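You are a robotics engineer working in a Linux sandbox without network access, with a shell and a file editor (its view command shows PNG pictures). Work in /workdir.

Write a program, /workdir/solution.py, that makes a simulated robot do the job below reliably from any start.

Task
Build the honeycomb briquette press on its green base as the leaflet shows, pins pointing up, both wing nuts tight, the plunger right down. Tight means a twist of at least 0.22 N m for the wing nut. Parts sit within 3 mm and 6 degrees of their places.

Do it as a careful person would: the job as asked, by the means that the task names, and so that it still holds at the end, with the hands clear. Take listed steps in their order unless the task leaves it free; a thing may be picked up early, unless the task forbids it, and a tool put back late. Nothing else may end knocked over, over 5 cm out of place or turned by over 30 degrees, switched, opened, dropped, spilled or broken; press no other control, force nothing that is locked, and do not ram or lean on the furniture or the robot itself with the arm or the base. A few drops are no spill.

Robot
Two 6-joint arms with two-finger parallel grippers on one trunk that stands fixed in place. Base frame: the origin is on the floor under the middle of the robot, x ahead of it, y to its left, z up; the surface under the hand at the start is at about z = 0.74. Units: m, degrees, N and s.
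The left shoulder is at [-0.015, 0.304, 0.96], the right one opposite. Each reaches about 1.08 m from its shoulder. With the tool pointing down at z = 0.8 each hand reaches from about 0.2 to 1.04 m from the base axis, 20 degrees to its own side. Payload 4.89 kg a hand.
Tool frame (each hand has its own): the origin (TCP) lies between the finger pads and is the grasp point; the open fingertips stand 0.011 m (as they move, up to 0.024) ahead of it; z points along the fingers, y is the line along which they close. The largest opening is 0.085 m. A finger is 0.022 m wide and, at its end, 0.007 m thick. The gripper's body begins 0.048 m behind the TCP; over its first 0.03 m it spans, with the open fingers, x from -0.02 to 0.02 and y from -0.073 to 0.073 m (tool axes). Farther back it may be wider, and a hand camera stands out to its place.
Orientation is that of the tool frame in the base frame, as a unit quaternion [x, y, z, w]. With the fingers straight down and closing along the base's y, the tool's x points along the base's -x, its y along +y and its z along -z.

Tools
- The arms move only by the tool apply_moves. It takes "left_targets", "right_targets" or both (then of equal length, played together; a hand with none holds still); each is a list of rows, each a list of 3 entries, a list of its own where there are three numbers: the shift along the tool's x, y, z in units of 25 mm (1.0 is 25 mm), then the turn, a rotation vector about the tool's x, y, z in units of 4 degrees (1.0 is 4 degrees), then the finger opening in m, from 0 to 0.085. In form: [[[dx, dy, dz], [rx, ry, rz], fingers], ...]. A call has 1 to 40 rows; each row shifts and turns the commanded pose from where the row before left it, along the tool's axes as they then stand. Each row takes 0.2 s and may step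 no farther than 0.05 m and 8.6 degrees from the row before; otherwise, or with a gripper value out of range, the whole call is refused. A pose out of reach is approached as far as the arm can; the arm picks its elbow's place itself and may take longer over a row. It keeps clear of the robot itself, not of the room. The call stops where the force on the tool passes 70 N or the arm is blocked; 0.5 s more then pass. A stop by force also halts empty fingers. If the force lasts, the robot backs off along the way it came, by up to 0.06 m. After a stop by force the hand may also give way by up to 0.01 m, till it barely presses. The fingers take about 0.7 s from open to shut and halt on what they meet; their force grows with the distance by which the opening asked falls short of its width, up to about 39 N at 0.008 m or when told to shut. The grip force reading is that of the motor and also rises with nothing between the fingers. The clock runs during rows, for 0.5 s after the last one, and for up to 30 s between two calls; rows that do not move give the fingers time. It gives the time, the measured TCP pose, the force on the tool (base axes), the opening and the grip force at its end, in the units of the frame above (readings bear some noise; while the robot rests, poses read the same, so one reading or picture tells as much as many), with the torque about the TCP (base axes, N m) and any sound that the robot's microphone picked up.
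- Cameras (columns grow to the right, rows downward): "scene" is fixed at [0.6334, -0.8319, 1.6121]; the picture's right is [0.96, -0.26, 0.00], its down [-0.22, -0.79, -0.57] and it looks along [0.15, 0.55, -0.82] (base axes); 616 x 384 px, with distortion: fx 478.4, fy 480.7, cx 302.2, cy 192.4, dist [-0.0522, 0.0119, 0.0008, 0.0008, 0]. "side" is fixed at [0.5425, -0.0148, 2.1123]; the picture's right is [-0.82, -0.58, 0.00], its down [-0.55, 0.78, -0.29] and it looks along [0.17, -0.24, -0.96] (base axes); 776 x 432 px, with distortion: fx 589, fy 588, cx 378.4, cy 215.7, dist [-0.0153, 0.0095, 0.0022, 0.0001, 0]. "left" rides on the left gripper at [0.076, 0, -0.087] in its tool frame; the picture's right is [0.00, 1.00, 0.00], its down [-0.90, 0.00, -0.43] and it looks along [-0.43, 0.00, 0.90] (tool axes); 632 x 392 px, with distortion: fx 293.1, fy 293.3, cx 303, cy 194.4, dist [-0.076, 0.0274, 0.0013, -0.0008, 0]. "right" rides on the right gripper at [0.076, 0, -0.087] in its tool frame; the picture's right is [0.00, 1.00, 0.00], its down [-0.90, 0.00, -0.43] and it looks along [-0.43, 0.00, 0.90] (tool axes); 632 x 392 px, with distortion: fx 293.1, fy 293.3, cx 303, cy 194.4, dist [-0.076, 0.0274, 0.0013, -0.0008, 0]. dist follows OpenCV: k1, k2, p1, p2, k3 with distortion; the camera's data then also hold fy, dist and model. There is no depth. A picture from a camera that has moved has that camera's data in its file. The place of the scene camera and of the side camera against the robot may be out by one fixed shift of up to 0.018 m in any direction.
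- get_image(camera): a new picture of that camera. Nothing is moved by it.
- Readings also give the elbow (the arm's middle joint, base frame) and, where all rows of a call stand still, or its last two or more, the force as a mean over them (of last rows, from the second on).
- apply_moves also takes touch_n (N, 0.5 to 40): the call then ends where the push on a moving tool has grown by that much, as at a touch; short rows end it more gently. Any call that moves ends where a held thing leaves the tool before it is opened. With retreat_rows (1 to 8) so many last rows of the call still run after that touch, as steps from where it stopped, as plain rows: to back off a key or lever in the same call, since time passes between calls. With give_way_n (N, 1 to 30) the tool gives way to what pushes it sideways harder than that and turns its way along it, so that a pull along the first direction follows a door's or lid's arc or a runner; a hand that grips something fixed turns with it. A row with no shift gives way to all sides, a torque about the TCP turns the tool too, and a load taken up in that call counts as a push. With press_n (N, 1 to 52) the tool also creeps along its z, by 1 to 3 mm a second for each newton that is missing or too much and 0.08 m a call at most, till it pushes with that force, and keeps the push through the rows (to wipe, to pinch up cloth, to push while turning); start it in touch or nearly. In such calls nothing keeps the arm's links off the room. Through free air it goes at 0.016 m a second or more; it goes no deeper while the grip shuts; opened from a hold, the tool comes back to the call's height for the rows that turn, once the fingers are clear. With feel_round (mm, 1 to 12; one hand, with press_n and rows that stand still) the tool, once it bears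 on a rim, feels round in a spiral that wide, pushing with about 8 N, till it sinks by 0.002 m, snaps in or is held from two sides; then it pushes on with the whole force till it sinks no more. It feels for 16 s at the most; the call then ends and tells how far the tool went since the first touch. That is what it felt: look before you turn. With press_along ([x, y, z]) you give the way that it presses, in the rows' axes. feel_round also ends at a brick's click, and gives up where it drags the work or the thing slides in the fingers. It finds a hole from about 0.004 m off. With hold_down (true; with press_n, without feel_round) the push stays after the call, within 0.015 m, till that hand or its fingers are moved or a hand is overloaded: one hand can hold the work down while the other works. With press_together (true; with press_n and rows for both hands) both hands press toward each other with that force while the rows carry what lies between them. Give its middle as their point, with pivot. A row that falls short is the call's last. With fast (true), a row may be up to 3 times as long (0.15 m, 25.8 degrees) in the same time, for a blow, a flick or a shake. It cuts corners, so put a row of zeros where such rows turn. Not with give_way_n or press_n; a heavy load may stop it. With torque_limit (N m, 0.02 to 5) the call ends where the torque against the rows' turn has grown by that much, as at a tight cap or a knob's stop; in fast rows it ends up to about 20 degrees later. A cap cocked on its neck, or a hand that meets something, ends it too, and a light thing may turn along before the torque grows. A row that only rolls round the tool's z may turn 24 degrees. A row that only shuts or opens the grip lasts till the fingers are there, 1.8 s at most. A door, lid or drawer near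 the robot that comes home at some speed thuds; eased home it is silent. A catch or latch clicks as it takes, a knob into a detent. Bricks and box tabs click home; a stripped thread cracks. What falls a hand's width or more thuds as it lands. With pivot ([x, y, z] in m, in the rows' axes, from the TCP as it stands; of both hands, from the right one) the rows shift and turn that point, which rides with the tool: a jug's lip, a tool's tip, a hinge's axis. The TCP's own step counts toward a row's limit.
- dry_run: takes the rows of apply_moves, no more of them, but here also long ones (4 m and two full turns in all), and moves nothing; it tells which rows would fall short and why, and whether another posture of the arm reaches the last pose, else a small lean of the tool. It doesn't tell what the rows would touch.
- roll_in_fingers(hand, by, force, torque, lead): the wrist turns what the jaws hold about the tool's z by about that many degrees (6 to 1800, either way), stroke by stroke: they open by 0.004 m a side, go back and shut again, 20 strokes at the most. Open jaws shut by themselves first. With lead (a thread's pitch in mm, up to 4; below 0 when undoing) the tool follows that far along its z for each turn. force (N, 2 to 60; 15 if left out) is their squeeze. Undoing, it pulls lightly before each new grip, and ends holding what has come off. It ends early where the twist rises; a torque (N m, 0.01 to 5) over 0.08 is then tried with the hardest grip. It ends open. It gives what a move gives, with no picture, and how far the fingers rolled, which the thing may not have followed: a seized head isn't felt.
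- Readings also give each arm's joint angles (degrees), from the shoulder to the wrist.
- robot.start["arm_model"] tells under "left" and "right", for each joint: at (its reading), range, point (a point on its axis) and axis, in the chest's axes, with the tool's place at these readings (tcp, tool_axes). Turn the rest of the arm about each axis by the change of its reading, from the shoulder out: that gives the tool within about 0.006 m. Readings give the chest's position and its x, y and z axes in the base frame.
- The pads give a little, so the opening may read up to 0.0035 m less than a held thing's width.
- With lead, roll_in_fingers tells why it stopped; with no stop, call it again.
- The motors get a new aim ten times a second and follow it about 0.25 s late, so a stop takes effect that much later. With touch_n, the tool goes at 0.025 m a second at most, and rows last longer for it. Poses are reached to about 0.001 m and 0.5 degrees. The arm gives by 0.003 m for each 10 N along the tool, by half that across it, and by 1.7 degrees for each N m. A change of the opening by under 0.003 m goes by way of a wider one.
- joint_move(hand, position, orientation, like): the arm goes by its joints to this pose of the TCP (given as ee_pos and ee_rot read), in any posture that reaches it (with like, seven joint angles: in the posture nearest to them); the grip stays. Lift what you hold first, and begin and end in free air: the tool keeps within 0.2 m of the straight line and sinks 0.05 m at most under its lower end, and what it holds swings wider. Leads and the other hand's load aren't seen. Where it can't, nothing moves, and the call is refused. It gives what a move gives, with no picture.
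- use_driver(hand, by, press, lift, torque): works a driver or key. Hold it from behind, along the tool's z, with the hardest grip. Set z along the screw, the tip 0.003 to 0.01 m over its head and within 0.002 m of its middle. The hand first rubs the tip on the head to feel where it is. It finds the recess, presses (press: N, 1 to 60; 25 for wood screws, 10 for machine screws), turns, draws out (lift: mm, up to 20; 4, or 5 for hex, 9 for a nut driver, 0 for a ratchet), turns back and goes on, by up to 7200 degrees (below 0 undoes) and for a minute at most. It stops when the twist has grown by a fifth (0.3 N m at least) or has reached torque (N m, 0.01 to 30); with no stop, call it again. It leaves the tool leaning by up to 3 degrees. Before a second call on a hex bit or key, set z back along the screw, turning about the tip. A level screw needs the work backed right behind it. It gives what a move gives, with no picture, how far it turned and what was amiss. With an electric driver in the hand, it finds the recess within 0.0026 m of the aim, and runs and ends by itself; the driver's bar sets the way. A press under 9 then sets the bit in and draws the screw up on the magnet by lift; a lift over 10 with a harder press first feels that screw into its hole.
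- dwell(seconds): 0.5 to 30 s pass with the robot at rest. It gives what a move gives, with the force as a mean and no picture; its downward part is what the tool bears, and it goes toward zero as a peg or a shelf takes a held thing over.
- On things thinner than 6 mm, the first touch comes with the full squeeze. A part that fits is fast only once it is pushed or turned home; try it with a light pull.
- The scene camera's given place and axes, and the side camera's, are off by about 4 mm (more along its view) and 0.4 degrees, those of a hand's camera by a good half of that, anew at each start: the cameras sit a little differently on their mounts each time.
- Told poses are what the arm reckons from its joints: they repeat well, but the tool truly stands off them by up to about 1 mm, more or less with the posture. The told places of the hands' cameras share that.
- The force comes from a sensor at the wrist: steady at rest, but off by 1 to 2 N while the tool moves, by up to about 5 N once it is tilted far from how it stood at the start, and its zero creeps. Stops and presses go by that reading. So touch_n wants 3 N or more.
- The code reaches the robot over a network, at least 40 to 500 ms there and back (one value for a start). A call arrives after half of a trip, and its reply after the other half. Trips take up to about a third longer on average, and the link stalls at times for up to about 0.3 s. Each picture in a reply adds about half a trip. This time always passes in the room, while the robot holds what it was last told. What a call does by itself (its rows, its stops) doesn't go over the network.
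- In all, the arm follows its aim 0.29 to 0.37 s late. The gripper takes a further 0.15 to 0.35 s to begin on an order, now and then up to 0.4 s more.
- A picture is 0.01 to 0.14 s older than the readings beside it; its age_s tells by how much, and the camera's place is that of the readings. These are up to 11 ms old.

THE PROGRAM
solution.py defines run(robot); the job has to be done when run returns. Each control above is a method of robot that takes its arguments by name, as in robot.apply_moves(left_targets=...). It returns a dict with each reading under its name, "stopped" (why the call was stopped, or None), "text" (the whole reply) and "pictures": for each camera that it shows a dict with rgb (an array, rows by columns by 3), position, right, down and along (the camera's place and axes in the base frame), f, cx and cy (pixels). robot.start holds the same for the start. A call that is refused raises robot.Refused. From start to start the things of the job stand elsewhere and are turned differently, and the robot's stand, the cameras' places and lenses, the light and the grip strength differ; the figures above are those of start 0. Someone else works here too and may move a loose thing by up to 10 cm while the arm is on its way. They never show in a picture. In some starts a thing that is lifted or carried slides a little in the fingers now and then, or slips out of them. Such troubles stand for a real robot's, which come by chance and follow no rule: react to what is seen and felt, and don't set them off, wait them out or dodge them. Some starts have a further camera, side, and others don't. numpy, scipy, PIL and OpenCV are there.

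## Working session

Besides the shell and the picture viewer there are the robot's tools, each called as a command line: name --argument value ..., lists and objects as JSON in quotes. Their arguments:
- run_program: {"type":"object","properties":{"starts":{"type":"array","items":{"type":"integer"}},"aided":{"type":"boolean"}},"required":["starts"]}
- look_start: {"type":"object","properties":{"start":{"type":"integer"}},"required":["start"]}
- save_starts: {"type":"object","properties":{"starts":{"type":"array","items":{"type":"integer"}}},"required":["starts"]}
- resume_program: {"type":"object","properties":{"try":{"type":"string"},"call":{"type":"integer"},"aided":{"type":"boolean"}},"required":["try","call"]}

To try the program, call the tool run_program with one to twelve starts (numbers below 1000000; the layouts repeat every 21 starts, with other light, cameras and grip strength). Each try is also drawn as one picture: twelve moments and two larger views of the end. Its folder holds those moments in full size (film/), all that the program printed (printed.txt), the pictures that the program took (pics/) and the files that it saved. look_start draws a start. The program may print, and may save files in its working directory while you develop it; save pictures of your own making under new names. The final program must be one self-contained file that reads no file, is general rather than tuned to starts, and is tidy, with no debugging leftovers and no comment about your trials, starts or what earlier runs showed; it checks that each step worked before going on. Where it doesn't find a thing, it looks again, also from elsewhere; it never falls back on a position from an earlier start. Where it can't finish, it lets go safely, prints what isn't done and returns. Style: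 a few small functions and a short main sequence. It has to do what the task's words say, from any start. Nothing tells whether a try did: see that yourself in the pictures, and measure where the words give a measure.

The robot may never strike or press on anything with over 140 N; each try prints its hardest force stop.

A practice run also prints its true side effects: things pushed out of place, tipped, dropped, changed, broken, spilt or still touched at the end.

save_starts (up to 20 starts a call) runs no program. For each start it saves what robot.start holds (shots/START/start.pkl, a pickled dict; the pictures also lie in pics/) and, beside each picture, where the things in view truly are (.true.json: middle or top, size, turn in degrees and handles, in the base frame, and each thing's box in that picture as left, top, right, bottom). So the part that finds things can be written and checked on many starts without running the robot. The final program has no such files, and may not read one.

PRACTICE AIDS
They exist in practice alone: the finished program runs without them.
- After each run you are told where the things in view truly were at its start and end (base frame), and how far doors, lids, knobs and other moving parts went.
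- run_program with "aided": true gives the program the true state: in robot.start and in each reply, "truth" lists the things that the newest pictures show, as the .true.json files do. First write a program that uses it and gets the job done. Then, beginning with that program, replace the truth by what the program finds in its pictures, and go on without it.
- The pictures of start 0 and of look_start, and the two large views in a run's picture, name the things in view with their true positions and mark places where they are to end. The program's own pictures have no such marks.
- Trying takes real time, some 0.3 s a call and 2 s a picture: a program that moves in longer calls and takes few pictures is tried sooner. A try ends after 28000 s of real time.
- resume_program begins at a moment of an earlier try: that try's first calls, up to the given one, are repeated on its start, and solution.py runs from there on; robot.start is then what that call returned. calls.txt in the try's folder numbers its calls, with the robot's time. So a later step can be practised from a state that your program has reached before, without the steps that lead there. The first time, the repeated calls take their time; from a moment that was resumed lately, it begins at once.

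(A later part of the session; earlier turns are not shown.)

```bash
cd /workdir && cat src/a_geom.py src/b_parts.py src/c_vision.py
```

```text
"""Builds the honeycomb briquette press with the right arm and its hand camera.

Every part has a wire model. It is found by colour, matched by its edges, looked at
again just before it is gripped, measured in the hand, set down by touch and checked.
Poses are 4 x 4 matrices in the robot's base frame; lengths are in m, angles in degrees.
"""
from contextlib import suppress
from copy import copy
from dataclasses import dataclass, field, replace
from functools import cached_property
from itertools import product
from operator import itemgetter

import cv2
import numpy as np
from scipy.ndimage import grey_closing, grey_erosion, maximum_filter
from scipy.spatial import cKDTree
from scipy.spatial.transform import Rotation


class Trouble(Exception):
    """A step did not work."""


# ---------------------------------------------------------------- geometry

def pose(x=0.0, y=0.0, z=0.0, yaw=0.0):
    return twist([x, y, z, 0, 0, yaw])


def twist(values):
    """The pose made of a shift and a rotation vector."""
    result = np.eye(4)
    result[:3, :3] = Rotation.from_rotvec(np.radians(values[3:])).as_matrix()
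    result[:3, 3] = values[:3]
    return result


def untwist(frame):
    return np.r_[frame[:3, 3], np.degrees(Rotation.from_matrix(frame[:3, :3]).as_rotvec())]


def inverse(frame):
    return np.linalg.inv(frame)


def apply(frame, points):
    return np.asarray(points) @ frame[:3, :3].T + frame[:3, 3]


def apply_each(frames, points):
    return points @ frames[:, :3, :3].transpose(0, 2, 1) + frames[:, None, :3, 3]


def raised(frame, height):
    return pose(z=height) @ frame


def heading(vector):
    return np.degrees(np.arctan2(vector[1], vector[0]))


def yaw_of(frame):
    return heading(frame[:3, 0])


def tilt_of(frame):
    return np.degrees(np.arccos(np.clip(frame[2, 2], -1, 1)))


def wrap(angle, period=360):
    return (angle + period / 2) % period - period / 2


def unit(vectors):
    return vectors / (np.linalg.norm(vectors, axis=-1, keepdims=True) + 1e-12)


def polar(radius, angle, z=0.0):
    angle = np.radians(angle)
    return np.stack(np.broadcast_arrays(radius * np.cos(angle), radius * np.sin(angle), z), -1)


def best_of(results):
    """Of results that begin with a score, the one with the highest."""
    return max(results, key=itemgetter(0))


def apart(first, second):
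    """Level distance between two poses."""
    return np.linalg.norm(first[:2, 3] - second[:2, 3])


# ---------------------------------------------------------------- the parts

def arc(centre, radius, count, start=0, end=360):
    """Edge points with their directions, six numbers each."""
    angles = start + (np.arange(count) + 0.5) * (end - start) / count
    return np.c_[centre + polar(radius, angles), polar(1, angles + 90)]


def line(start, end, count):
    start, end = np.array(start, float), np.array(end, float)
    share = (np.arange(count)[:, None] + 0.5) / count
    return np.c_[start + share * (end - start), np.tile(unit(end - start), (count, 1))]


def both_ends(*edges):
    """The edges together with their copy half a turn round."""
    edges = np.vstack(edges)
    return np.vstack([edges, edges * [-1, -1, 1, -1, -1, 1]])


def thinned(points):
    return points[np.unique(np.round(points / 0.003), axis=0, return_index=True)[1]]


def dotted(edges):
    return thinned(np.vstack([edges[:, :3] + along * edges[:, 3:] for along in (0, -0.002, 0.002, -0.004, 0.004)]))


def honeycomb(radius, z):
    return np.vstack([arc(hole + [0, 0, z], radius, 12) for hole in HOLES])


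def ears(z, hole):
    return both_ends(arc([STUD, 0, z], hole, 14), arc([0.087, 0, z], 0.016, 10, -90, 90),
                     *[line([0.054, y, z], [0.087, y, z], 6) for y in (-0.016, 0.016)])


def wings():
    corners = [(0.0055, 0.011), (0.0111, 0.0237), (0.0177, 0.0237), (0.0188, 0.0135), (0.0132, 0.001)]
    return both_ends(*[line([a[0], y, a[1]], [b[0], y, b[1]], 3)
                       for a, b in zip(corners, corners[1:]) for y in (-0.0019, 0.0019)],
                     *[line([x, -0.0015, z], [x, 0.0015, z], 3) for x, z in corners[1:4]])


@dataclass
class Part:
    """A part's shape about the middle of its foot, and its colour."""
    name: str
    edges: np.ndarray
    period: float                               # it looks the same after this turn; 0 if round
    colour: tuple = ()                          # ranges of log(R/G) and log(G/B)
    patch: tuple = ()                           # radii with and without that colour, and their height
    rods: list = field(default_factory=list)    # round bodies: both ends, the radius at each
    rests: tuple = (0,)                         # heights over the table at which it may stand, as laid out first
    sunk: float = 0.0                           # so much of it may be hidden in a hole while it stands
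    stray: float = 0.36                         # it is looked for up to this far from the base

    def outline(self, eye):
        """The edges that can be seen from eye, the flanks of the round bodies among them."""
        edges = [self.edges]
        for start, end, first, last in self.rods:
            start, end = np.array(start), np.array(end)
            axis = unit(end - start)
            toward = eye - start - (eye - start) @ axis * axis
            sine = min(first / (np.linalg.norm(toward) + 1e-9), 1.0)
            for side in (-1, 1):
                out = unit(toward) * sine + side * np.cross(axis, unit(toward)) * np.sqrt(1 - sine ** 2)
                edges.append(line(start + first * out, end + last * out, 2 + int((end - start) @ axis / 0.006)))
        edges = np.vstack(edges)
        rays = edges[:, None, :3] + unit(eye - edges[:, None, :3]) * np.arange(0.003, 0.16, 0.004)[:, None]
        for start, end, first, last in self.rods:
            span = np.subtract(end, start)
            share = (rays - start) @ span / (span @ span)
            off = np.linalg.norm(rays - start - share[..., None] * span, axis=-1)
            seen = ~((share > 0) & (share < 1) & (off < 0.93 * (first + share * (last - first)))).any(1)
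            edges, rays = edges[seen], rays[seen]
        return edges

    @cached_property
    def surface(self):
        """Points all along the part's edges, flanks and foot."""
        foot = self.edges[self.edges[:, 2] == self.edges[:, 2].min()] * [1, 1, 0, 1, 1, 1]
        return dotted(np.vstack([foot] + [self.outline(eye) for eye in polar(0.3, np.arange(0, 360, 72), 0.3)]))

    @cached_property
    def middle(self):
        return self.surface.mean(0)

    @cached_property
    def outlines(self):
        """A few points of the outline as it is seen from each of the SIDES."""
        return np.array([edges[np.linspace(0, len(edges) - 1, 28).astype(int)]
                         for edges in map(self.outline, self.middle + 0.3 * SIDES)])

    @cached_property
    def solid(self):
        """The surface, with the faces within its edges filled in."""
        rim = dotted(self.edges)
        return thinned(np.vstack([self.surface] + [rim * [share, share, 1] for share in np.linspace(1, 0, 30)]))


SIDES = unit(np.random.default_rng(0).normal(size=(400, 3)))
STUD = 0.088                                    # the studs' distance from the middle of the base
HOLES = np.vstack([[0, 0, 0], polar(0.028, np.arange(0, 360, 60))])
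BOLTS = both_ends(*[arc([0.09, y, 0.004], 0.0055, 12) for y in (-0.042, 0.042)])[:, :3]
BASE_HEIGHT = 0.022
SLOTS = 0.032 * np.arange(-3, 4)                # along the pin block
GREY = ((-0.3, 0.07), (-0.25, 0.08))
YELLOW = ((-0.05, 0.5), (0.6, 4))

BASE = Part("base", np.vstack([honeycomb(0.0065, 0), both_ends(
    line([-0.1, 0.057, 0], [0.1, 0.057, 0], 16), line([0.107, -0.05, 0], [0.107, 0.05, 0], 8))]),
    180, ((-2, -0.25), (0, 0.5)), (0.045, 0.125, 0),
    [([x, 0, 0], [x, 0, 0.024], 0.004, 0.004) for x in (-STUD, STUD)])
PLATE = Part("lifting plate", np.vstack([honeycomb(0.007, 0.006), ears(0.006, 0.005), both_ends(
    arc([0, 0, 0.006], 0.052, 20, 22, 158))]), 180, GREY, (0.043, 0.064, 0.006), rests=(0.014, 0))
OTHER_FACE = twist([0, 0, 0.012, 180, 0, 0])    # the plate looks the same from both
PIN = Part("pin", np.vstack([arc([0, 0, 0.086], 0.0024, 14), arc([0, 0, 0], 0.006, 14)]), 0, sunk=0.02, stray=0.25,
           rests=(0.006, 0, 0.008, 0.022, 0.024, 0.028),
           rods=[([0, 0, 0], [0, 0, 0.076], 0.006, 0.006), ([0, 0, 0.076], [0, 0, 0.086], 0.006, 0.0024)])
END_FOR_END = twist([0, 0, 0.086, 0, 180, 0])
RACK = Part("pin block", both_ends(line([-0.112, 0.024, 0.024], [0.112, 0.024, 0.024], 24),
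                                   line([0.112, -0.024, 0.024], [0.112, 0.024, 0.024], 6)), 180)
BARREL = Part("barrel", np.vstack([arc([0, 0, 0.07], 0.048, 40), arc([0, 0, 0.07], 0.045, 40), ears(0.005, 0.0048)]),
              180, ((0.35, 3), (-0.3, 0.6)), (0.04, 0.075, 0.06), [([0, 0, 0.005], [0, 0, 0.069], 0.048, 0.048)])
NUT = Part("wing nut", np.vstack([wings(), both_ends(
    arc([0, 0, 0.011], 0.0043, 8, 0, 180), arc([0, 0, 0.011], 0.009, 8, 25, 155), arc([0, 0, 0], 0.009, 12, 20, 160))]),
    180, YELLOW, (0.006, 0.028, 0.009), [([0, 0, 0], [0, 0, 0.011], 0.009, 0.009)],
    rests=(0, 0.022, 0.033, 0.037, 0.041), stray=0.28)
COLLAR = Part("collar", np.vstack([arc([0, 0, 0.034], 0.062, 60), arc([0, 0, 0.012], 0.045, 30)]),
              0, YELLOW, (0.055, 0.078, 0.026), stray=0.31)
PLUNGER = Part("plunger", np.vstack([honeycomb(0.0072, 0.006), arc([0, 0, 0.006], 0.044, 36)]),
               180, GREY, (0.039, 0.056, 0.006),
               [([0, -0.05, 0.132], [0, 0.05, 0.132], 0.011, 0.011)]
               + [([0, y, 0.006], [0, y, 0.122], 0.003, 0.003) for y in (-0.037, 0.037)])


# ---------------------------------------------------------------- seeing

def sample(image, pixels, method=cv2.INTER_LINEAR):
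    """The image at a two-dimensional array of pixel places; zero outside."""
    return cv2.remap(image, pixels.astype(np.float32), None, method)


def grain_of(image, floor):
    """The direction of the edge at each pixel, as a vector at twice its angle; shorter for faint edges."""
    across, down = (np.atleast_3d(cv2.Sobel(image, cv2.CV_32F, *order, scale=1 / 8)) for order in ((1, 0), (0, 1)))
    doubled = np.dstack([(across ** 2 - down ** 2).sum(2), (2 * across * down).sum(2)])
    return doubled / ((across ** 2 + down ** 2).sum(2)[..., None] + floor)


class View:
    """A picture with its camera. mount corrects the told place of the camera."""

    def __init__(self, picture, mount=np.eye(4)):
        self.told = np.eye(4)
        self.told[:3] = np.array([picture[key] for key in ("right", "down", "along", "position")]).T
        self.mount = mount
        self.focal = np.array([picture["f"], picture.get("fy", picture["f"])])
        self.middle = np.array([picture["cx"], picture["cy"]])
        self.lens = picture.get("dist", [0] * 5)
        rgb = picture["rgb"].astype(np.float32)
        self.light = cv2.GaussianBlur((rgb / 255) ** 2, (0, 0), 0.7)
        logs = np.log(cv2.GaussianBlur(rgb, (0, 0), 0.9) + 4)
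        self.tint, self.blue = -np.diff(logs, axis=2), logs[..., 2].copy()
        self.grain = cv2.GaussianBlur(grain_of(logs, 0.003), (0, 0), 0.8)
        self.free = np.pad(np.ones(np.subtract(rgb.shape[:2], 8), np.float32), 4)

    @property
    def camera(self):
        return self.told @ self.mount

    def project(self, points, camera=None):
        local = apply(inverse(self.camera if camera is None else camera), points)
        x, y = np.moveaxis(np.clip(local[..., :2] / np.maximum(local[..., 2:], 1e-3), -2, 2), -1, 0)
        k1, k2, p1, p2 = self.lens[:4]
        square = x * x + y * y
        gain = 1 + k1 * square + k2 * square ** 2 + 2 * p1 * y + 2 * p2 * x
        return np.stack([x * gain + p2 * square, y * gain + p1 * square], -1) * self.focal + self.middle

    def without(self, bodies):
        """The view with all left out that these convex bodies cover."""
        view = copy(self)
        view.free = self.free.copy()
        for corners in bodies:
            cv2.fillConvexPoly(view.free, cv2.convexHull(self.project(corners).round().astype(np.int32)), 0)
        view.grain = self.grain * view.free[..., None]
        return view

    def matches(self, colour):
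        """How well each pixel has the colour, from 0 to 1."""
        low, high = np.array(colour, np.float32).T
        return np.clip(np.minimum(self.tint - low, high - self.tint).min(2) / 0.08 + 0.5, 0, 1) * self.free

    def outline(self, part, place):
        """The part's edges in sight: their points on the part, their pixels and their normals there."""
        edges = part.outline(apply(inverse(place), self.camera[:3, 3]))
        edges = edges[edges[:, 2] >= part.sunk * (tilt_of(place) < 15)]
        pixels = self.project(apply(place, edges[:, :3]))
        along = unit(self.project(apply(place, edges[:, :3] + 1e-4 * edges[:, 3:])) - pixels)
        seen = sample(self.free, pixels[None])[0] > 0.99
        return edges[seen, :3], pixels[seen], along[seen, ::-1] * [1, -1]

    def nearest_edges(self, pixels, normals, reach):
        """The picture's edges next to these pixels, along the normals, and a weight for each."""
        steps = np.arange(-reach - 1, reach + 1.01, 0.25)
        profile = sample(self.light, pixels[:, None] + steps[:, None] * normals[:, None], cv2.INTER_CUBIC)
        slope = np.linalg.norm((profile[:, 4:] - profile[:, :-4]) / (profile.mean(1, keepdims=True) + 0.004), axis=2)
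        before, here, after, steps = slope[:, :-2], slope[:, 1:-1], slope[:, 2:], steps[3:-3]
        peaks = np.sqrt(here) * (here >= before) * (here > after) * np.exp(-0.5 * (steps / reach) ** 2)
        best = np.arange(len(pixels)), peaks.argmax(1)
        fine = (before - after)[best] / np.minimum((before - 2 * here + after)[best], -1e-6) / 8
        weight = np.clip(here[best] / 0.25, 0, 1) ** 2 * (peaks[best] > 0)
        return pixels + normals * (steps[best[1]] + np.clip(fine, -0.25, 0.25))[:, None], weight


def agreement(views, part, place, shifts=np.zeros((1, 2))):
    """How well the pictures show the part's edges, from -1 to 1, for each level shift of place."""
    total, count = np.zeros(len(shifts)), 0
    for view in views:
        points, pixels, normals = view.outline(part, place)
        if len(points):
            flow = [view.project(apply(place, points) + step) - pixels for step in 0.001 * np.eye(3)[:2]]
            grain = sample(view.grain, pixels + np.tensordot(shifts / 0.001, flow, 1))
            doubled = np.c_[normals[:, 0] ** 2 - normals[:, 1] ** 2, 2 * normals.prod(1)]
            total += grain.reshape(len(shifts), -1) @ doubled.ravel()
            count += len(points)
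    return total / max(count, len(part.edges) * (0.3 + 0.2 * len(views)))


def square_grid(reach, step):
    steps = np.arange(-round(reach / step), round(reach / step) + 1) * step
    return np.stack(np.meshgrid(steps, steps), -1)


def search(views, part, place, reach, swing):
    """The best match within reach of place and within swing of its yaw."""
    shifts = square_grid(reach, 0.0015).reshape(-1, 2)
    step = min(0.2 / np.linalg.norm(part.edges[:, :2], axis=1).max(), 10)
    turns = np.linspace(-swing, swing, 2 * int(swing / step + 0.5) + 1) if part.period else [0]
    scores = np.array([agreement(views, part, place @ pose(yaw=turn), shifts) for turn in turns])
    turn, shift = np.unravel_index(scores.argmax(), scores.shape)
    return pose(*shifts[shift]) @ place @ pose(yaw=turns[turn])


ON_TABLE = [0.01, 0.01, 0, 0, 0, 5]
ANY_WAY = [0.003] * 3 + [3] * 3
MOUNT_PLAY = [0.003] * 3 + [0.4] * 3


def fit(views, part, place, play=ON_TABLE, frame=None, mount_play=[0] * 6, reaches=(4, 2.5, 1.5, 1.5)):
    """Draws the part onto the pictures' edges. play is how far it may be off along and about the axes
    of frame (level ones if left out); with mount_play, the camera's mount is corrected along with it."""
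    frame = pose(*apply(place, part.middle)) if frame is None else frame
    scale, mount = np.r_[play, mount_play], views[0].mount
    basis = np.diag(scale)[scale > 0]
    state = np.zeros(len(basis))

    def unpack(state):
        change = state @ basis
        return frame @ twist(change[:6]) @ inverse(frame) @ place, mount @ twist(change[6:])

    def misses(state, found):
        where, mounted = unpack(state)
        return np.concatenate([((view.project(apply(where, points), view.told @ mounted) - edges) * normals).sum(1)
                               for view, points, normals, edges, _ in found])

    for reach in reaches:
        outlines = [(view, *view.outline(part, unpack(state)[0])) for view in views]
        found = [(view, points, normals, *view.nearest_edges(pixels, normals, reach))
                 for view, points, pixels, normals in outlines if len(points)]
        if not found:
            break
        miss = misses(state, found)
        slopes = np.array([(misses(state + 0.01 * e, found) - miss) / 0.01 for e in np.eye(len(state))]).T
        step = 0 * state
        for _ in range(8):
            weight = np.concatenate([item[-1] for item in found]) / (1 + ((miss + slopes @ step) * 4 / reach) ** 2)
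            step = -np.linalg.solve(slopes.T * weight @ slopes + np.eye(len(state)), slopes.T * weight @ miss + state)
        state = state + step
        for view in views:
            view.mount = unpack(state)[1]
    return unpack(state)[0]


def true_mount(views, base):
    """Corrects the camera's mount in views of the base from all sides, and gives the base's pose."""
    def match(shift):
        for view in views:
            view.mount = pose(*shift)
        place = search(views, BASE, base, 0.009, 0)
        return agreement(views, BASE, place)[0], place
    base = pose(*base[:3, 3], np.median([yaw_of(fit([view], BASE, search([view], BASE, base, 0.02, 6)))
                                         for view in views]))
    _, base = match(max(square_grid(0.012, 0.002).reshape(-1, 2), key=lambda shift: match(shift)[0]))
    return fit(views, BASE, base, mount_play=MOUNT_PLAY, reaches=(4, 4, 2.5, 1.5, 1.5))


def colour_map(views, part, place, reach):
    """Cells around place and how much the pictures have a patch of the part's colour and size there."""
    inner, outer, height = part.patch
    cells = square_grid(reach + outer, 0.003) + place[:2, 3]
    points = np.dstack([cells, np.full(cells.shape[:2], place[2, 3] + height)])
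    pixels = [view.project(points) for view in views]
    colour = sum(sample(view.matches(part.colour), at) for view, at in zip(views, pixels))
    colour /= sum(sample(view.free, at) for view, at in zip(views, pixels)) + 0.5
    radii = np.linalg.norm(square_grid(outer + 0.003, 0.003), axis=2)
    inside, outside = (abs(radii - radius) < 0.003 for radius in (inner, outer))
    scores = cv2.filter2D(colour, -1, inside / inside.sum() - outside / outside.sum())
    return cells, scores * (np.linalg.norm(cells - place[:2, 3], axis=2) <= reach)


def edge_map(views, part, place, reach):
    """The same for a round part without a colour of its own, by its edges alone."""
    shifts = square_grid(0.02, 0.002)
    scores = np.block([[agreement(views, part, pose(*tile) @ place, shifts.reshape(-1, 2)).reshape(shifts.shape[:2])
                        for tile in row] for row in square_grid(reach, 0.042)])
    return square_grid((len(scores) - 1) * 0.001, 0.002) + place[:2, 3], scores


def find(views, part, place, reach, count=3):
    """Upright parts within reach of place, at its height: (score, pose), the best first."""
    cells, scores = (colour_map if part.colour else edge_map)(views, part, place, reach)
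    tops = (scores == maximum_filter(scores, 9)) & (scores > 0.1)
    results = []
    for k in np.argsort(-scores[tops])[:count]:
        spot = pose(*cells[tops][k], place[2, 3])
        spot = fit(views, part, search(views, part, spot, 0.009 if part.colour else 0.002, part.period / 2))
        colour = colour_map(views, part, spot, 0.001)[1].max() if part.colour else scores[tops][k]
        results.append(((agreement(views, part, spot)[0] + colour) / 2, spot))
    results.sort(key=lambda result: -result[0])
    return [result for k, result in enumerate(results)
            if all(apart(result[1], other[1]) > 0.012 for other in results[:k])]


def find_rack(views, place, reach):
    """The pin block within reach of place, by its row of pins: (score, pose)."""
    def row_score(rack):
        return np.mean([agreement(views, PIN, rack @ pose(slot, 0, PIN.rests[0]), shifts).max() for slot in SLOTS])
    cells, scores = edge_map(views, PIN, raised(place, PIN.rests[0]), reach)
    rows, columns = np.indices(scores.shape)
    grid, scores, best = np.dstack([columns, rows]), np.clip(scores, 0, 0.4).astype(np.float32), (0, place)
    for yaw in np.arange(0, 180, 0.75):
        total = np.mean([sample(scores, grid + slot[:2] / 0.002) for slot in polar(SLOTS, yaw)], axis=0)
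        if total.max() > best[0]:
            best = total.max(), pose(*cells.reshape(-1, 2)[total.argmax()], place[2, 3], yaw)
    shifts = square_grid(0.002, 0.001).reshape(-1, 2)
    rack = max((best[1] @ pose(slot) for slot in SLOTS[1:-1]), key=row_score)
    return row_score(rack), rack


def gleam(view, places):
    """How well a bright streak runs the length of a pin, and no farther, at each of the places."""
    feet, axes = places[:, None, :3, 3], places[:, None, :3, 2]
    points = feet + axes * np.r_[-0.006, np.linspace(0.005, 0.078, 6), 0.092][:, None]
    eye = unit(view.camera[:3, 3] - feet)
    side, top = unit(np.cross(axes, eye)), unit(np.cross(axes, np.cross(eye + [0, 0, 1], axes)))
    bright, *flanks = (sample(view.blue, view.project(points + 0.0057 * out)) for out in (top, side, -side))
    streak = np.clip((bright - np.max(flanks, axis=0)) / 0.4, -0.3, 1) * sample(view.free, view.project(points))
    return streak[:, 1:-1].mean(1) - np.clip(streak[:, [0, -1]], 0, 1).mean(1) / 2


def match_ends(view, place):
    """Slides a pin along and across its length to where its ends fit the edges and greyness: (score, pose)."""
    along, across = np.arange(-0.06, 0.1461, 0.0005)[:, None, None], np.arange(-0.017, 0.0171, 0.0005)[:, None]
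    side = unit(np.cross(place[:3, 2], view.camera[:3, 3] - apply(place, PIN.middle)))
    cells = place[:3, 3] + along * place[:3, 2] + across * side
    pixels = view.project(cells)
    grey = -sample(view.tint, pixels).sum(2)
    seen = np.dstack([grain_of(np.log(sample(view.light, pixels) + 0.003), 0.008),
                      np.interp(grey, np.percentile(grey, (50, 88)), (0, 1))]) * sample(view.free, pixels)[..., None]
    hull = np.vstack([arc(rod[end], rod[end + 2], 24)[:, :3] for rod in PIN.rods for end in (0, 1)])
    hull = cv2.convexHull((16 * view.project(apply(place, hull))).astype(np.int32))
    shape = cv2.GaussianBlur(sample(cv2.fillConvexPoly(0 * view.free, hull, 1, shift=4), pixels), (0, 0), 0.8)
    model = np.dstack([grain_of(shape, 0.05), 2 * (shape - cv2.GaussianBlur(shape, (0, 0), 3))])
    model = (model * np.where(abs(along - 0.043) > 0.026, 1, 0.2))[100:-100, 13:-13]
    scores = cv2.matchTemplate(seen.astype(np.float32), model.astype(np.float32), cv2.TM_CCORR)
    best = np.unravel_index(scores.argmax(), scores.shape)
    return scores[best] / (abs(model).sum() + 1e-6), pose(*cells[best] - cells[100, 13]) @ place


def match_pin(view, place, swing=0):
    """The best match for a pin that points the way of place, and how much better it is than the other way."""
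    middle = pose(*apply(place, [0, 0, 0.043]))
    turned = [middle @ pose(yaw=turn) @ inverse(middle) @ place for turn in range(-swing, swing + 1, 2)]
    ahead, back = (best_of(match_ends(view, guess @ way) for guess in turned) for way in (np.eye(4), END_FOR_END))
    return *best_of([ahead, (back[0], back[1] @ END_FOR_END)]), ahead[0] - back[0]


def match_hole(views, seat):
    """The best match for a pin that stands in a hole, however it leans there."""
    leans = [twist([0, 0, 0.007, *lean, 0]) @ pose(z=-0.007) for lean in square_grid(4.5, 1.5).reshape(-1, 2)]
    return best_of((agreement(views, PIN, seat @ lean)[0], seat @ lean) for lean in leans if tilt_of(lean) < 5.5)


def likeness(views, part, places):
    """A quick score up to 1 for each of many poses: by the part's edges and its colour, or a lying pin's gleam."""
    total, seen, standing = np.zeros(len(places)), 0.5, places[:, 2, 2] ** 2
    for view in views:
        eyes = np.einsum("nij,ni->nj", places[:, :3, :3], view.camera[:3, 3] - places[:, :3, 3]) - part.middle
        edges = part.outlines[(eyes @ SIDES.T).argmax(1)]
        pixels, ahead = (view.project(apply_each(places, edges[..., :3] + step * edges[..., 3:])) for step in (0, 1e-4))
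        x, y = np.moveaxis(unit(ahead - pixels), -1, 0)
        edged = (sample(view.grain, pixels) * np.dstack([y * y - x * x, -2 * x * y])).sum(2).mean(1)
        if part.colour:
            colour = cv2.GaussianBlur(cv2.dilate(view.matches(part.colour), None), (0, 0), 1) * view.free
            total += edged + sample(colour, pixels).mean(1)
        else:
            total += edged * (1 + standing) + gleam(view, places) * (1 - standing)
        seen += sample(view.free, pixels).mean(1)
    return total / seen / 2


def hunt(score, part, near, ground):
    """The best pose for a part that rests on the ground in any way: random poses, bred by their score."""
    rng, count = np.random.default_rng(0), 30000
    turns = Rotation.from_quat(rng.normal(size=(count, 4)) * np.where(np.arange(count)[:, None] % 4, 1, [0, 0, 1, 1]))
    middles = rng.normal(near, rng.uniform(0.02, 0.15, (count, 1)))
    hull = part.surface[::len(part.surface) // 40] - part.middle
    for scale in np.geomspace(1, 0.06, 14):
        places = np.tile(np.eye(4), (len(middles), 1, 1))
        places[:, :3, :3], places[:, :2, 3] = turns.as_matrix(), middles[:, :2]
        points = apply_each(places, hull)
        rest, steep = (ground(points) - points[..., 2]).max(1), places[:, 2, 2] > 0.9
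        middles[:, 2] = np.clip(middles[:, 2], rest - 0.001 - part.sunk * steep, rest + 0.003)
        places[:, :3, 3] = middles - turns.apply(part.middle)
        order = np.argsort(4 * np.minimum(middles[:, 2] - ground(middles[:, None])[:, 0], 0.014) - score(places))
        kinds = np.c_[middles / 0.02, 1.5 * places[:, :3, 2], 1.5 * abs(places[:, :3, 0]) * bool(part.period)].round()
        best = order[np.sort(np.unique(kinds[order], axis=0, return_index=True)[1])][:int(600 * scale ** 1.5)]
        young = np.repeat(best, int(40 / scale ** 0.7))
        size = scale * rng.random((len(young), 1)) ** 1.5 * (np.diff(young, prepend=-1) == 0)[:, None]
        flips = np.pi * np.eye(10, 3)[rng.integers(0, 10, len(young))] * (size > 0)
        nudges = rng.normal(0, 0.4 * size, flips.shape)
        turns = Rotation.from_rotvec(nudges) * turns[young] * Rotation.from_rotvec(flips)
        middles = rng.normal(middles[young], 0.015 * size)
    return places[order[0]]


def fingertip(opening):
    """How far the fingertips stand ahead of the TCP."""
    return np.sqrt(0.0575 ** 2 - (opening / 2 - 0.0057) ** 2) - 0.0335


def finger_bodies(tool, opening):
    tip = fingertip(opening) + 0.0005
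    return [apply(tool, [[x, side * (opening / 2 + y), z] for z, half, thick in sections
                         for x in (-half, half) for y in (0.0003, thick)]) for side in (-1, 1)
            for sections in (((tip, 0.012, 0.009), (tip - 0.007, 0.012, 0.015), (tip - 0.042, 0.013, 0.016)),
                             ((tip - 0.04, 0.015, 0.016), (tip - 0.046, 0.02, 0.03), (-0.07, 0.02, 0.065)))]
```

```bash
cd /workdir && cat src/d_hand.py src/e_bench.py
```

```text
# ---------------------------------------------------------------- the hand

DOWN = np.diag([-1.0, 1, -1, 1])    # fingers down, closing along y, the camera on the -x side
SHOULDER = np.array([0.06, -0.42, 0.96])
REACH = 0.812                       # from the shoulder to the first wrist joint
CAMERA = np.array([0.076, 0, -0.087])
APPROACH = 0.03                     # the hand looks at a thing from this far before its grasp
SCATTER = np.array([0.0003] * 3 + [0.2] * 3)


def wrist(tool):
    """The way from the shoulder to the first wrist joint, and the hand's roll from the middle of its range."""
    centre = apply(tool, [0, 0, -0.242]) - SHOULDER
    side = polar(1, heading(centre) + np.degrees(np.arccos(0.134 / np.hypot(*centre[:2]))))
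    link = unit(np.cross(tool[:3, 2], side))
    return centre - 0.134 * side - 0.1 * link, heading(-link @ tool[:3, :3])


def within_reach(tool):
    way = wrist(tool)[0]
    return pose(*unit(way) * min(REACH - np.linalg.norm(way), 0)) @ tool


def lean_of(tool):
    return tilt_of(tool @ DOWN)


def upright(tool):
    """The pose turned the shortest way till the fingers point straight down."""
    return tool @ twist(np.r_[0, 0, 0, unit(np.cross(tool[2, :3], [0, 0, 1])) * lean_of(tool)])


def boxes(opening):
    """The hand from its fingertips to its wrist: least and greatest x, y and z of each section.
    The gripper's body is drawn out backward, as the hand comes and goes that way."""
    tip, half = fingertip(opening), opening / 2
    return np.array([[(left, -wide, back), (right, wide, front)] for left, right, wide, back, front in [
        (-0.011, 0.011, half + 0.007, tip - 0.007, tip),
        (-0.012, 0.012, half + 0.013, tip - 0.042, tip - 0.007),
        (-0.02, 0.02, half + 0.036, tip - 0.06, tip - 0.042),
        (-0.02, 0.02, half / 4 + 0.063, -0.135, tip - 0.06),
        (-0.06, 0, 0.025, -0.2, -0.078),
        (-0.045, 0.1, 0.045, -0.2, -0.085),
        (-0.07, 0.07, 0.07, -0.31, -0.19)]])


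def room(tool, opening, points):
    """The gap between the hand and the nearest of these points."""
    local = apply(inverse(tool), points)
    return min(np.maximum(low - local, local - high).max(1).min() for low, high in boxes(opening))


def hidden(tool, points):
    """Whether any of the points keeps the approaching hand's camera from seeing where the fingertips go."""
    sight = np.linspace(CAMERA - [0, 0, APPROACH], [0, 0, fingertip(0)], 40)
    return cKDTree(apply(tool, sight)).query(points, distance_upper_bound=0.004)[0].min() < 1


def lowest(tool, opening):
    return tool[2, 3] + (boxes(opening) * tool[2, :3]).min(1).sum(1).min()


def between(start, goal, step):
    """Poses on the straight way to goal; the wrist rolls the way round that its range allows."""
    turn = wrist(goal)[1] - wrist(start)[1]
    turn += wrap(heading(-goal[:3, 0]) - heading(-start[:3, 0]) - turn)
    lean = untwist(inverse(start) @ pose(yaw=-turn) @ goal)[3:]
    way = goal[:3, 3] - start[:3, 3]
    count = int(np.ceil(max(np.linalg.norm(way) / step, (abs(turn) + np.linalg.norm(lean)) / 8, 1)))
    path = []
    for share in np.arange(1, count + 1) / count:
        path.append(pose(yaw=share * turn) @ start @ twist(np.r_[0, 0, 0, share * lean]))
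        path[-1][:3, 3] = start[:3, 3] + share * way
    return path


def through(goals, step):
    """Poses on the way from the first of the goals through all the others."""
    return [place for start, goal in zip(goals, goals[1:]) for place in between(start, goal, step)]


class Hand:
    """The right arm with its fingers and camera."""

    def __init__(self, robot):
        self.robot, self.mount, self.opening = robot, np.eye(4), 0.085
        self.held = 0.0                 # the width of what is in the fingers
        self.clear = 0.9                # the height that clears everything on the table
        self.note(robot.start)
        self.aim = self.tool

    def note(self, reply):
        """Takes in a reply's readings; tells whether the call ran to its end."""
        self.tool = pose(*reply["right_ee_pos"])
        self.tool[:3, :3] = Rotation.from_quat(reply["right_ee_rot"]).as_matrix()
        self.width = reply["right_gripper_width"]
        self.force, self.torque = np.array(reply["right_force"]), np.array(reply["right_ft_torque"])
        return not reply.get("stopped")

    def follow(self, path, loaded=False, **options):
        """Goes through the poses, a row each. In free air, the aim takes up any miss beyond the arm's scatter."""
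        steps = [untwist(inverse(a) @ b) for a, b in zip([self.aim] + path, path)]
        rows = [[list(step[:3] / 0.025), list(step[3:] / 4), self.opening] for step in steps]
        try:
            done = all(self.note(self.robot.apply_moves(right_targets=rows[k:k + 40], **options))
                       for k in range(0, len(rows), 40))
        except self.robot.Refused as refusal:
            self.aim = self.tool
            raise Trouble(f"a move was refused ({refusal})") from refusal
        miss = untwist(inverse(path[-1]) @ self.tool) * (not loaded)
        self.aim = path[-1] @ twist(miss - np.clip(miss, -SCATTER, SCATTER)) if done else self.tool
        if self.width < self.held * 0.4:
            self.held = 0.0
            raise Trouble("it slipped out of the fingers")
        return done

    def move(self, *goals, step=0.03, **options):
        path = through([self.aim, *goals], step)
        return self.follow([within_reach(place) for place in path + path[-1:]], **options)

    def rise(self, height, **options):
        return self.move(raised(self.aim, height), **options)

    def go(self, *goals):
        if not self.move(*goals) or apart(within_reach(goals[-1]), self.tool) > 0.005:
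            raise Trouble("the hand did not get to its goal")

    def travel(self, goal):
        """Takes the empty hand up, across with the fingers pointing down, and down to goal."""
        height = max(self.clear + 0.025, goal[2, 3])
        start, end = (raised(place, max(height - place[2, 3], 0)) for place in (self.tool, goal))
        self.go(start, upright(start), upright(end), end, goal)

    def settle(self, goal):
        """Ends right on goal. The last steps are downward ones, as tiny corrections alone are not followed."""
        for height in (0.008, 0.004, 0):
            self.go(raised(goal, height))

    def fingers(self, opening):
        self.opening, self.held = opening, 0.0
        self.follow([self.aim] * 2, loaded=True)

    def look(self):
        reply = self.robot.get_image(camera="right")
        return View(reply["pictures"]["right"], self.mount).without(finger_bodies(self.tool, self.width))


# ---------------------------------------------------------------- the table

@dataclass(eq=False)
class Thing:
    """A part and what is known of it."""
    part: Part
    place: np.ndarray                           # where it was last seen or put
    lost: bool = True
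    doubtful: bool = False                      # of a lying pin: which end is its tip
    grip: np.ndarray = None                     # its pose in the tool's frame while it is held
    misses: list = field(default_factory=list)  # poses at which the hand failed to take it
    balks: list = field(default_factory=list)   # grasps on the way to which the hand met something

    @property
    def fallen(self):
        return tilt_of(self.place) > 40

    def give_up_place(self):
        """Notes that the hand could not take the thing where it was thought to be."""
        self.lost = True
        self.misses.append(self.place)

    def failures(self, places):
        """How often the hand failed at about each of these poses."""
        middles = apply_each(np.array([*self.misses, *places]), self.part.middle[None])[:, 0, :2]
        count = len(self.misses)
        return (np.linalg.norm(middles[count:, None] - middles[:count], axis=2) < 0.024).sum(1)


def survey(hand, place, turn=0):
    """Eight pictures from above place, all the way round."""
    hand.opening = 0.085
    views = []
    for yaw, ahead, height in ([(y, 0.04, 0.25) for y in (-45, -135)] + [(y, 0, 0.16) for y in (-135, -45, 45, 135)]
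                               + [(y, 0.04, 0.25) for y in (135, 45)]):
        height = max(place[2, 3] + height, hand.clear + 0.025)
        hand.travel(within_reach(pose(*place[:2, 3], height, yaw + turn) @ pose(ahead) @ DOWN))
        views.append(hand.look())
    return views


def find_base(hand):
    """The base's pose and the survey that shows it."""
    views = [View(picture) for picture in hand.robot.start["pictures"].values()]
    level = pose(0.6, -0.2, 0.74 + BASE_HEIGHT)
    cells, scores = colour_map(views, BASE, level, 0.7)
    place = pose(*cells.reshape(-1, 2)[scores.argmax()], level[2, 3])
    for turn in (0, 20):
        views = survey(hand, place, turn)
        for _, base in find(views, BASE, place, 0.1 + turn / 100, 1):
            place = base = true_mount(views, pose(*base[:3, 3], wrap(yaw_of(base), 180)))
            if agreement(views, BASE, base)[0] > 0.6:
                base = fit(views, BASE, raised(base, feel_height(hand, base)), mount_play=MOUNT_PLAY)
                hand.mount = views[0].mount
                log('base', untwist(base), untwist(hand.mount), agreement(views, BASE, base))
                return base, views
    raise Trouble("the base was not found")


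def feel_height(hand, base):
    """How much higher the base's top is felt than it was thought to be."""
    spot = base @ pose(0.055, 0, fingertip(0)) @ DOWN
    hand.opening = 0
    hand.go(raised(spot, 0.06), raised(spot, 0.008))
    if hand.move(raised(spot, -0.01), step=0.001, touch_n=4):
        raise Trouble("the base was not felt")
    return hand.tool[2, 3] - spot[2, 3]


def leaving_out(views, things):
    bodies = [apply(thing.place, np.vstack([thing.part.surface * [1.05, 1.05, share] for share in (0, 1)]))
              for thing in things if not thing.lost]
    return [view.without(bodies) for view in views]


class Bench:
    """The base and the parts around it."""

    def __init__(self, hand):
        self.hand = hand
        self.base, views = find_base(hand)
        self.table = raised(self.base, -BASE_HEIGHT)
        self.things = [Thing(part, self.table) for part in [PLATE, BARREL, COLLAR, PLUNGER, NUT, NUT] + [PIN] * 7]
        self.plate, self.barrel, self.collar, self.plunger = self.things[:4]
        self.nuts, self.pins = self.things[4:6], self.things[6:]
        self.fixtures = [apply(self.base, BASE.solid), apply(self.base, BOLTS)]
        for thing in self.things[:6]:
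            level = raised(self.table, thing.part.rests[0])
            for score, place in find(self.only(thing.part, views), thing.part, level, thing.part.stray, 8)[:1]:
                log('spot', thing.part.name, score, untwist(place))
                thing.place, thing.lost = place, score < 0.47
        if not self.plate.lost:
            self.fixtures.append(apply(raised(self.plate.place, -0.006), PLATE.solid))
        score, rack = find_rack(self.only(PIN, views), self.table, 0.33)
        log('rack', score, untwist(rack))
        if score > 0.25:
            self.fixtures.append(apply(rack, RACK.solid))
            for pin, slot in zip(self.pins, SLOTS):
                pin.place, pin.lost = fit(views, PIN, rack @ pose(slot, 0, PIN.rests[0])), False
        self.before = views, [copy(thing) for thing in self.things]

    def only(self, part, views):
        """The views without the known things that could be taken for this part."""
        return leaving_out(views, [other for other in self.things
                                   if other.part.colour == part.colour or part is PIN and other.part is not PLATE])

    def relief(self):
        """The height of the table and the low things on it, as a function of points."""
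        points, corner = self.points(None), self.table[:3, 3] - [0.6, 0.6, 0]
        points = (points[points[:, 2] < corner[2] + 0.035] - corner) / 0.003
        heights = np.zeros((400, 400), np.float32)
        np.maximum.at(heights, tuple(np.clip(points[:, 1::-1].round().astype(int), 0, 399).T), points[:, 2] * 0.003)
        heights = grey_erosion(grey_closing(heights, 5), 3)
        return lambda points: corner[2] + sample(heights, (points - corner)[..., :2] / 0.003, cv2.INTER_NEAREST)

    def spot(self, thing, views, seats, reach):
        """The thing's likeliest pose in a survey, with its score: in a seat, standing within reach of where
        it was, or fallen. Whatever else looked like it in the survey before counts against a pose."""
        def score(places):
            away = np.linalg.norm(apply_each(places, part.middle[None])[:, 0] - self.table[:3, 3], axis=1)
            return (likeness(shown, part, places) - np.clip(likeness(before, part, places), 0, 1)
                    - 10 * np.maximum(away - part.stray, 0) - 0.06 * thing.failures(places).clip(0, 2))
        part, (before, things) = thing.part, self.before
        for seat in seats * (part is PIN):
            match, place = match_hole(views, seat)
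            if match > 0.31:
                return 1.0, place
        before = leaving_out(self.only(part, before), [other for other in things if other.part is part])
        shown = self.only(part, views)
        fallen = hunt(score, part, thing.place[:3, 3], self.relief())
        if part is PLATE and tilt_of(fallen) > 90:
            fallen = fallen @ OTHER_FACE
        places = [fallen]
        if part is not PIN:
            places = [fit(shown, part, fallen, [0.003] * 3 + [10] * 3, reaches=(4, 4, 2.5, 2.5, 1.5, 1.5))]
            places += [fit(shown, part, seat) for seat in seats]
        for rest in part.rests:
            level = pose(*thing.place[:2, 3], self.table[2, 3] + rest)
            places += [place for _, place in find(shown, part, level, reach)]
        bonus = 0.2 if part is PIN else 0.06 if tilt_of(places[0]) < 40 else 0.02
        scores = score(np.array(places)) + bonus * (np.arange(len(places)) > 0)
        log('spot', part.name, np.sort(scores[1:])[::-1][:4].round(2), scores[0].round(2), untwist(places[0]), 'tilt %.0f' % tilt_of(places[0]), '->', untwist(places[scores.argmax()]))
        return scores.max(), places[scores.argmax()]

    def locate(self, thing, seats=()):
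        """Looks for a thing whose place is not known: from over the base, and in doubt from nearer to it."""
        if not thing.lost:
            return
        if len(thing.misses) > 11:
            raise Trouble(f"the {thing.part.name} cannot be picked up")
        best, centre = (-1, thing.place), self.base
        for turn, reach, least in ((0, 0.13, 0.48), (20, 0.13, 0.48), (-20, 0.3, 0.42), (0, 0.3, 0.33)):
            views = survey(self.hand, centre, turn)
            best = best_of([best, self.spot(thing, views, list(seats), reach)])
            if best[0] > least:
                thing.place, thing.lost = best[1], False
                self.hand.clear = max(self.points(None)[:, 2].max() + 0.015, 0.9)
                return
            way = ((best[1] if best[0] > 0.3 else thing.place) - self.base)[:3, 3] * [1, 1, 0]
            centre = pose(*unit(way) * min(np.linalg.norm(way), 0.11)) @ self.base
        raise Trouble(f"the {thing.part.name} was not found")

    def review(self):
        """Surveys the table anew, and looks for whatever is no longer where it was."""
        views = survey(self.hand, self.base)
        log('review', np.round([agreement(views, thing.part, thing.place)[0] for thing in self.things], 2))
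        for thing in self.things:
            thing.lost |= agreement(views, thing.part, thing.place)[0] < (0.29 if thing.part is PIN else 0.15)
        for thing in self.things:
            self.locate(thing, [thing.place])
        self.before = views, [copy(thing) for thing in self.things]

    def points(self, but):
        """Points all over the fixtures and the other things."""
        return np.vstack(self.fixtures + [apply(thing.place, thing.part.solid) for thing in self.things
                                          if thing is not but and not thing.lost])

    def margin(self, tool, opening, points):
        """The least of the hand's margins at this pose: room, reach and roll. Below zero it does not go there."""
        way, roll = wrist(tool)
        margins = [0.015, (REACH - np.linalg.norm(way)) / 3, (168 - abs(roll)) / 1500, (65 - lean_of(tool)) / 300]
        if lowest(tool, opening) < self.table[2, 3]:
            margins.append(lowest(tool, opening) - self.table[2, 3])
        if lean_of(tool) > 27:
            margins += self.leaning_margins(tool, points)
        return min(margins + [room(tool, opening, points)]) if min(margins) > -0.01 else min(margins) - 0.1

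    def leaning_margins(self, tool, points):
        """A leaning hand keeps its wrist over the parts or the robot's side, and low only toward the robot."""
        centre, way = self.base[:3, 3], wrist(tool)[0]
        joint = SHOULDER + way + polar(np.array([0, 0.07, 0.14]), heading(way) + 90)
        over = 0.25 - apart(tool @ pose(z=-0.242), pose(*centre + 0.15 * unit(SHOULDER - centre)))
        near = 0.22 - apart(pose(*joint[0]), pose(*centre - 0.25 * unit(centre * [1, 1, 0])))
        height = joint[0, 2] - self.table[2, 3]
        gap = np.linalg.norm(points[::5, None] - joint, axis=2).min() - 0.06
        return [over / 3, max(height - 0.165, min(height - 0.085, near / 3)), gap]

    def ease(self, tool, opening, points):
        """The margin, with a liking for the camera toward the press."""
        margin = self.margin(tool, opening, points)
        return margin - (margin < 0) - 0.02 * apart(tool @ pose(0.08), self.base) - 5e-6 * abs(wrist(tool)[1])

    def easiest(self, thing, places, grasp, opening):
        """Of these places for the thing, the one that is easiest for the hand."""
        points = self.points(thing)
        return max(places, key=lambda at: self.ease(at @ grasp, opening, points) - 0.02 * apart(at, thing.place))

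    def route(self, thing, goal):
        """The hand's way with the held thing to goal: round the press, and no higher than it has to be."""
        def kept_out(tool):
            outward = (tool @ thing.grip - self.base)[:3, 3] * [1, 1, 0]
            return pose(*unit(outward) * max(radius - np.linalg.norm(outward), 0)) @ tool
        start, points = self.hand.aim, self.points(thing)
        radius = min(apart(tool @ thing.grip, self.base) for tool in (start, goal))
        path = [*[upright(tool) for tool in (start, goal) if lean_of(tool) > 30], goal]
        for _ in range(3):
            path = through([start, *map(kept_out, path[:-1]), goal], 0.025)
        path = [start] + path
        swept = [apply(tool @ thing.grip, thing.part.solid) for tool in path]
        feet = [body[:, 2].min() for body in swept]
        under = cKDTree(np.vstack(swept)[:, :2]).query(points[:, :2], distance_upper_bound=0.01)[0] < 1
        height = max(points[under, 2].max(initial=self.table[2, 3] + 0.025) + 0.015, feet[0] + 0.02, feet[-1])
        for height in height + np.arange(0, 0.15, 0.01):
            level = [raised(tool, height - foot) for tool, foot in zip(path, feet)]
            if min(room(tool, self.hand.width, points) for tool in level) > 0.006:
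                break
        log('route', thing.part.name, 'foot %.3f' % height, len(path))
        return level + [goal]
```

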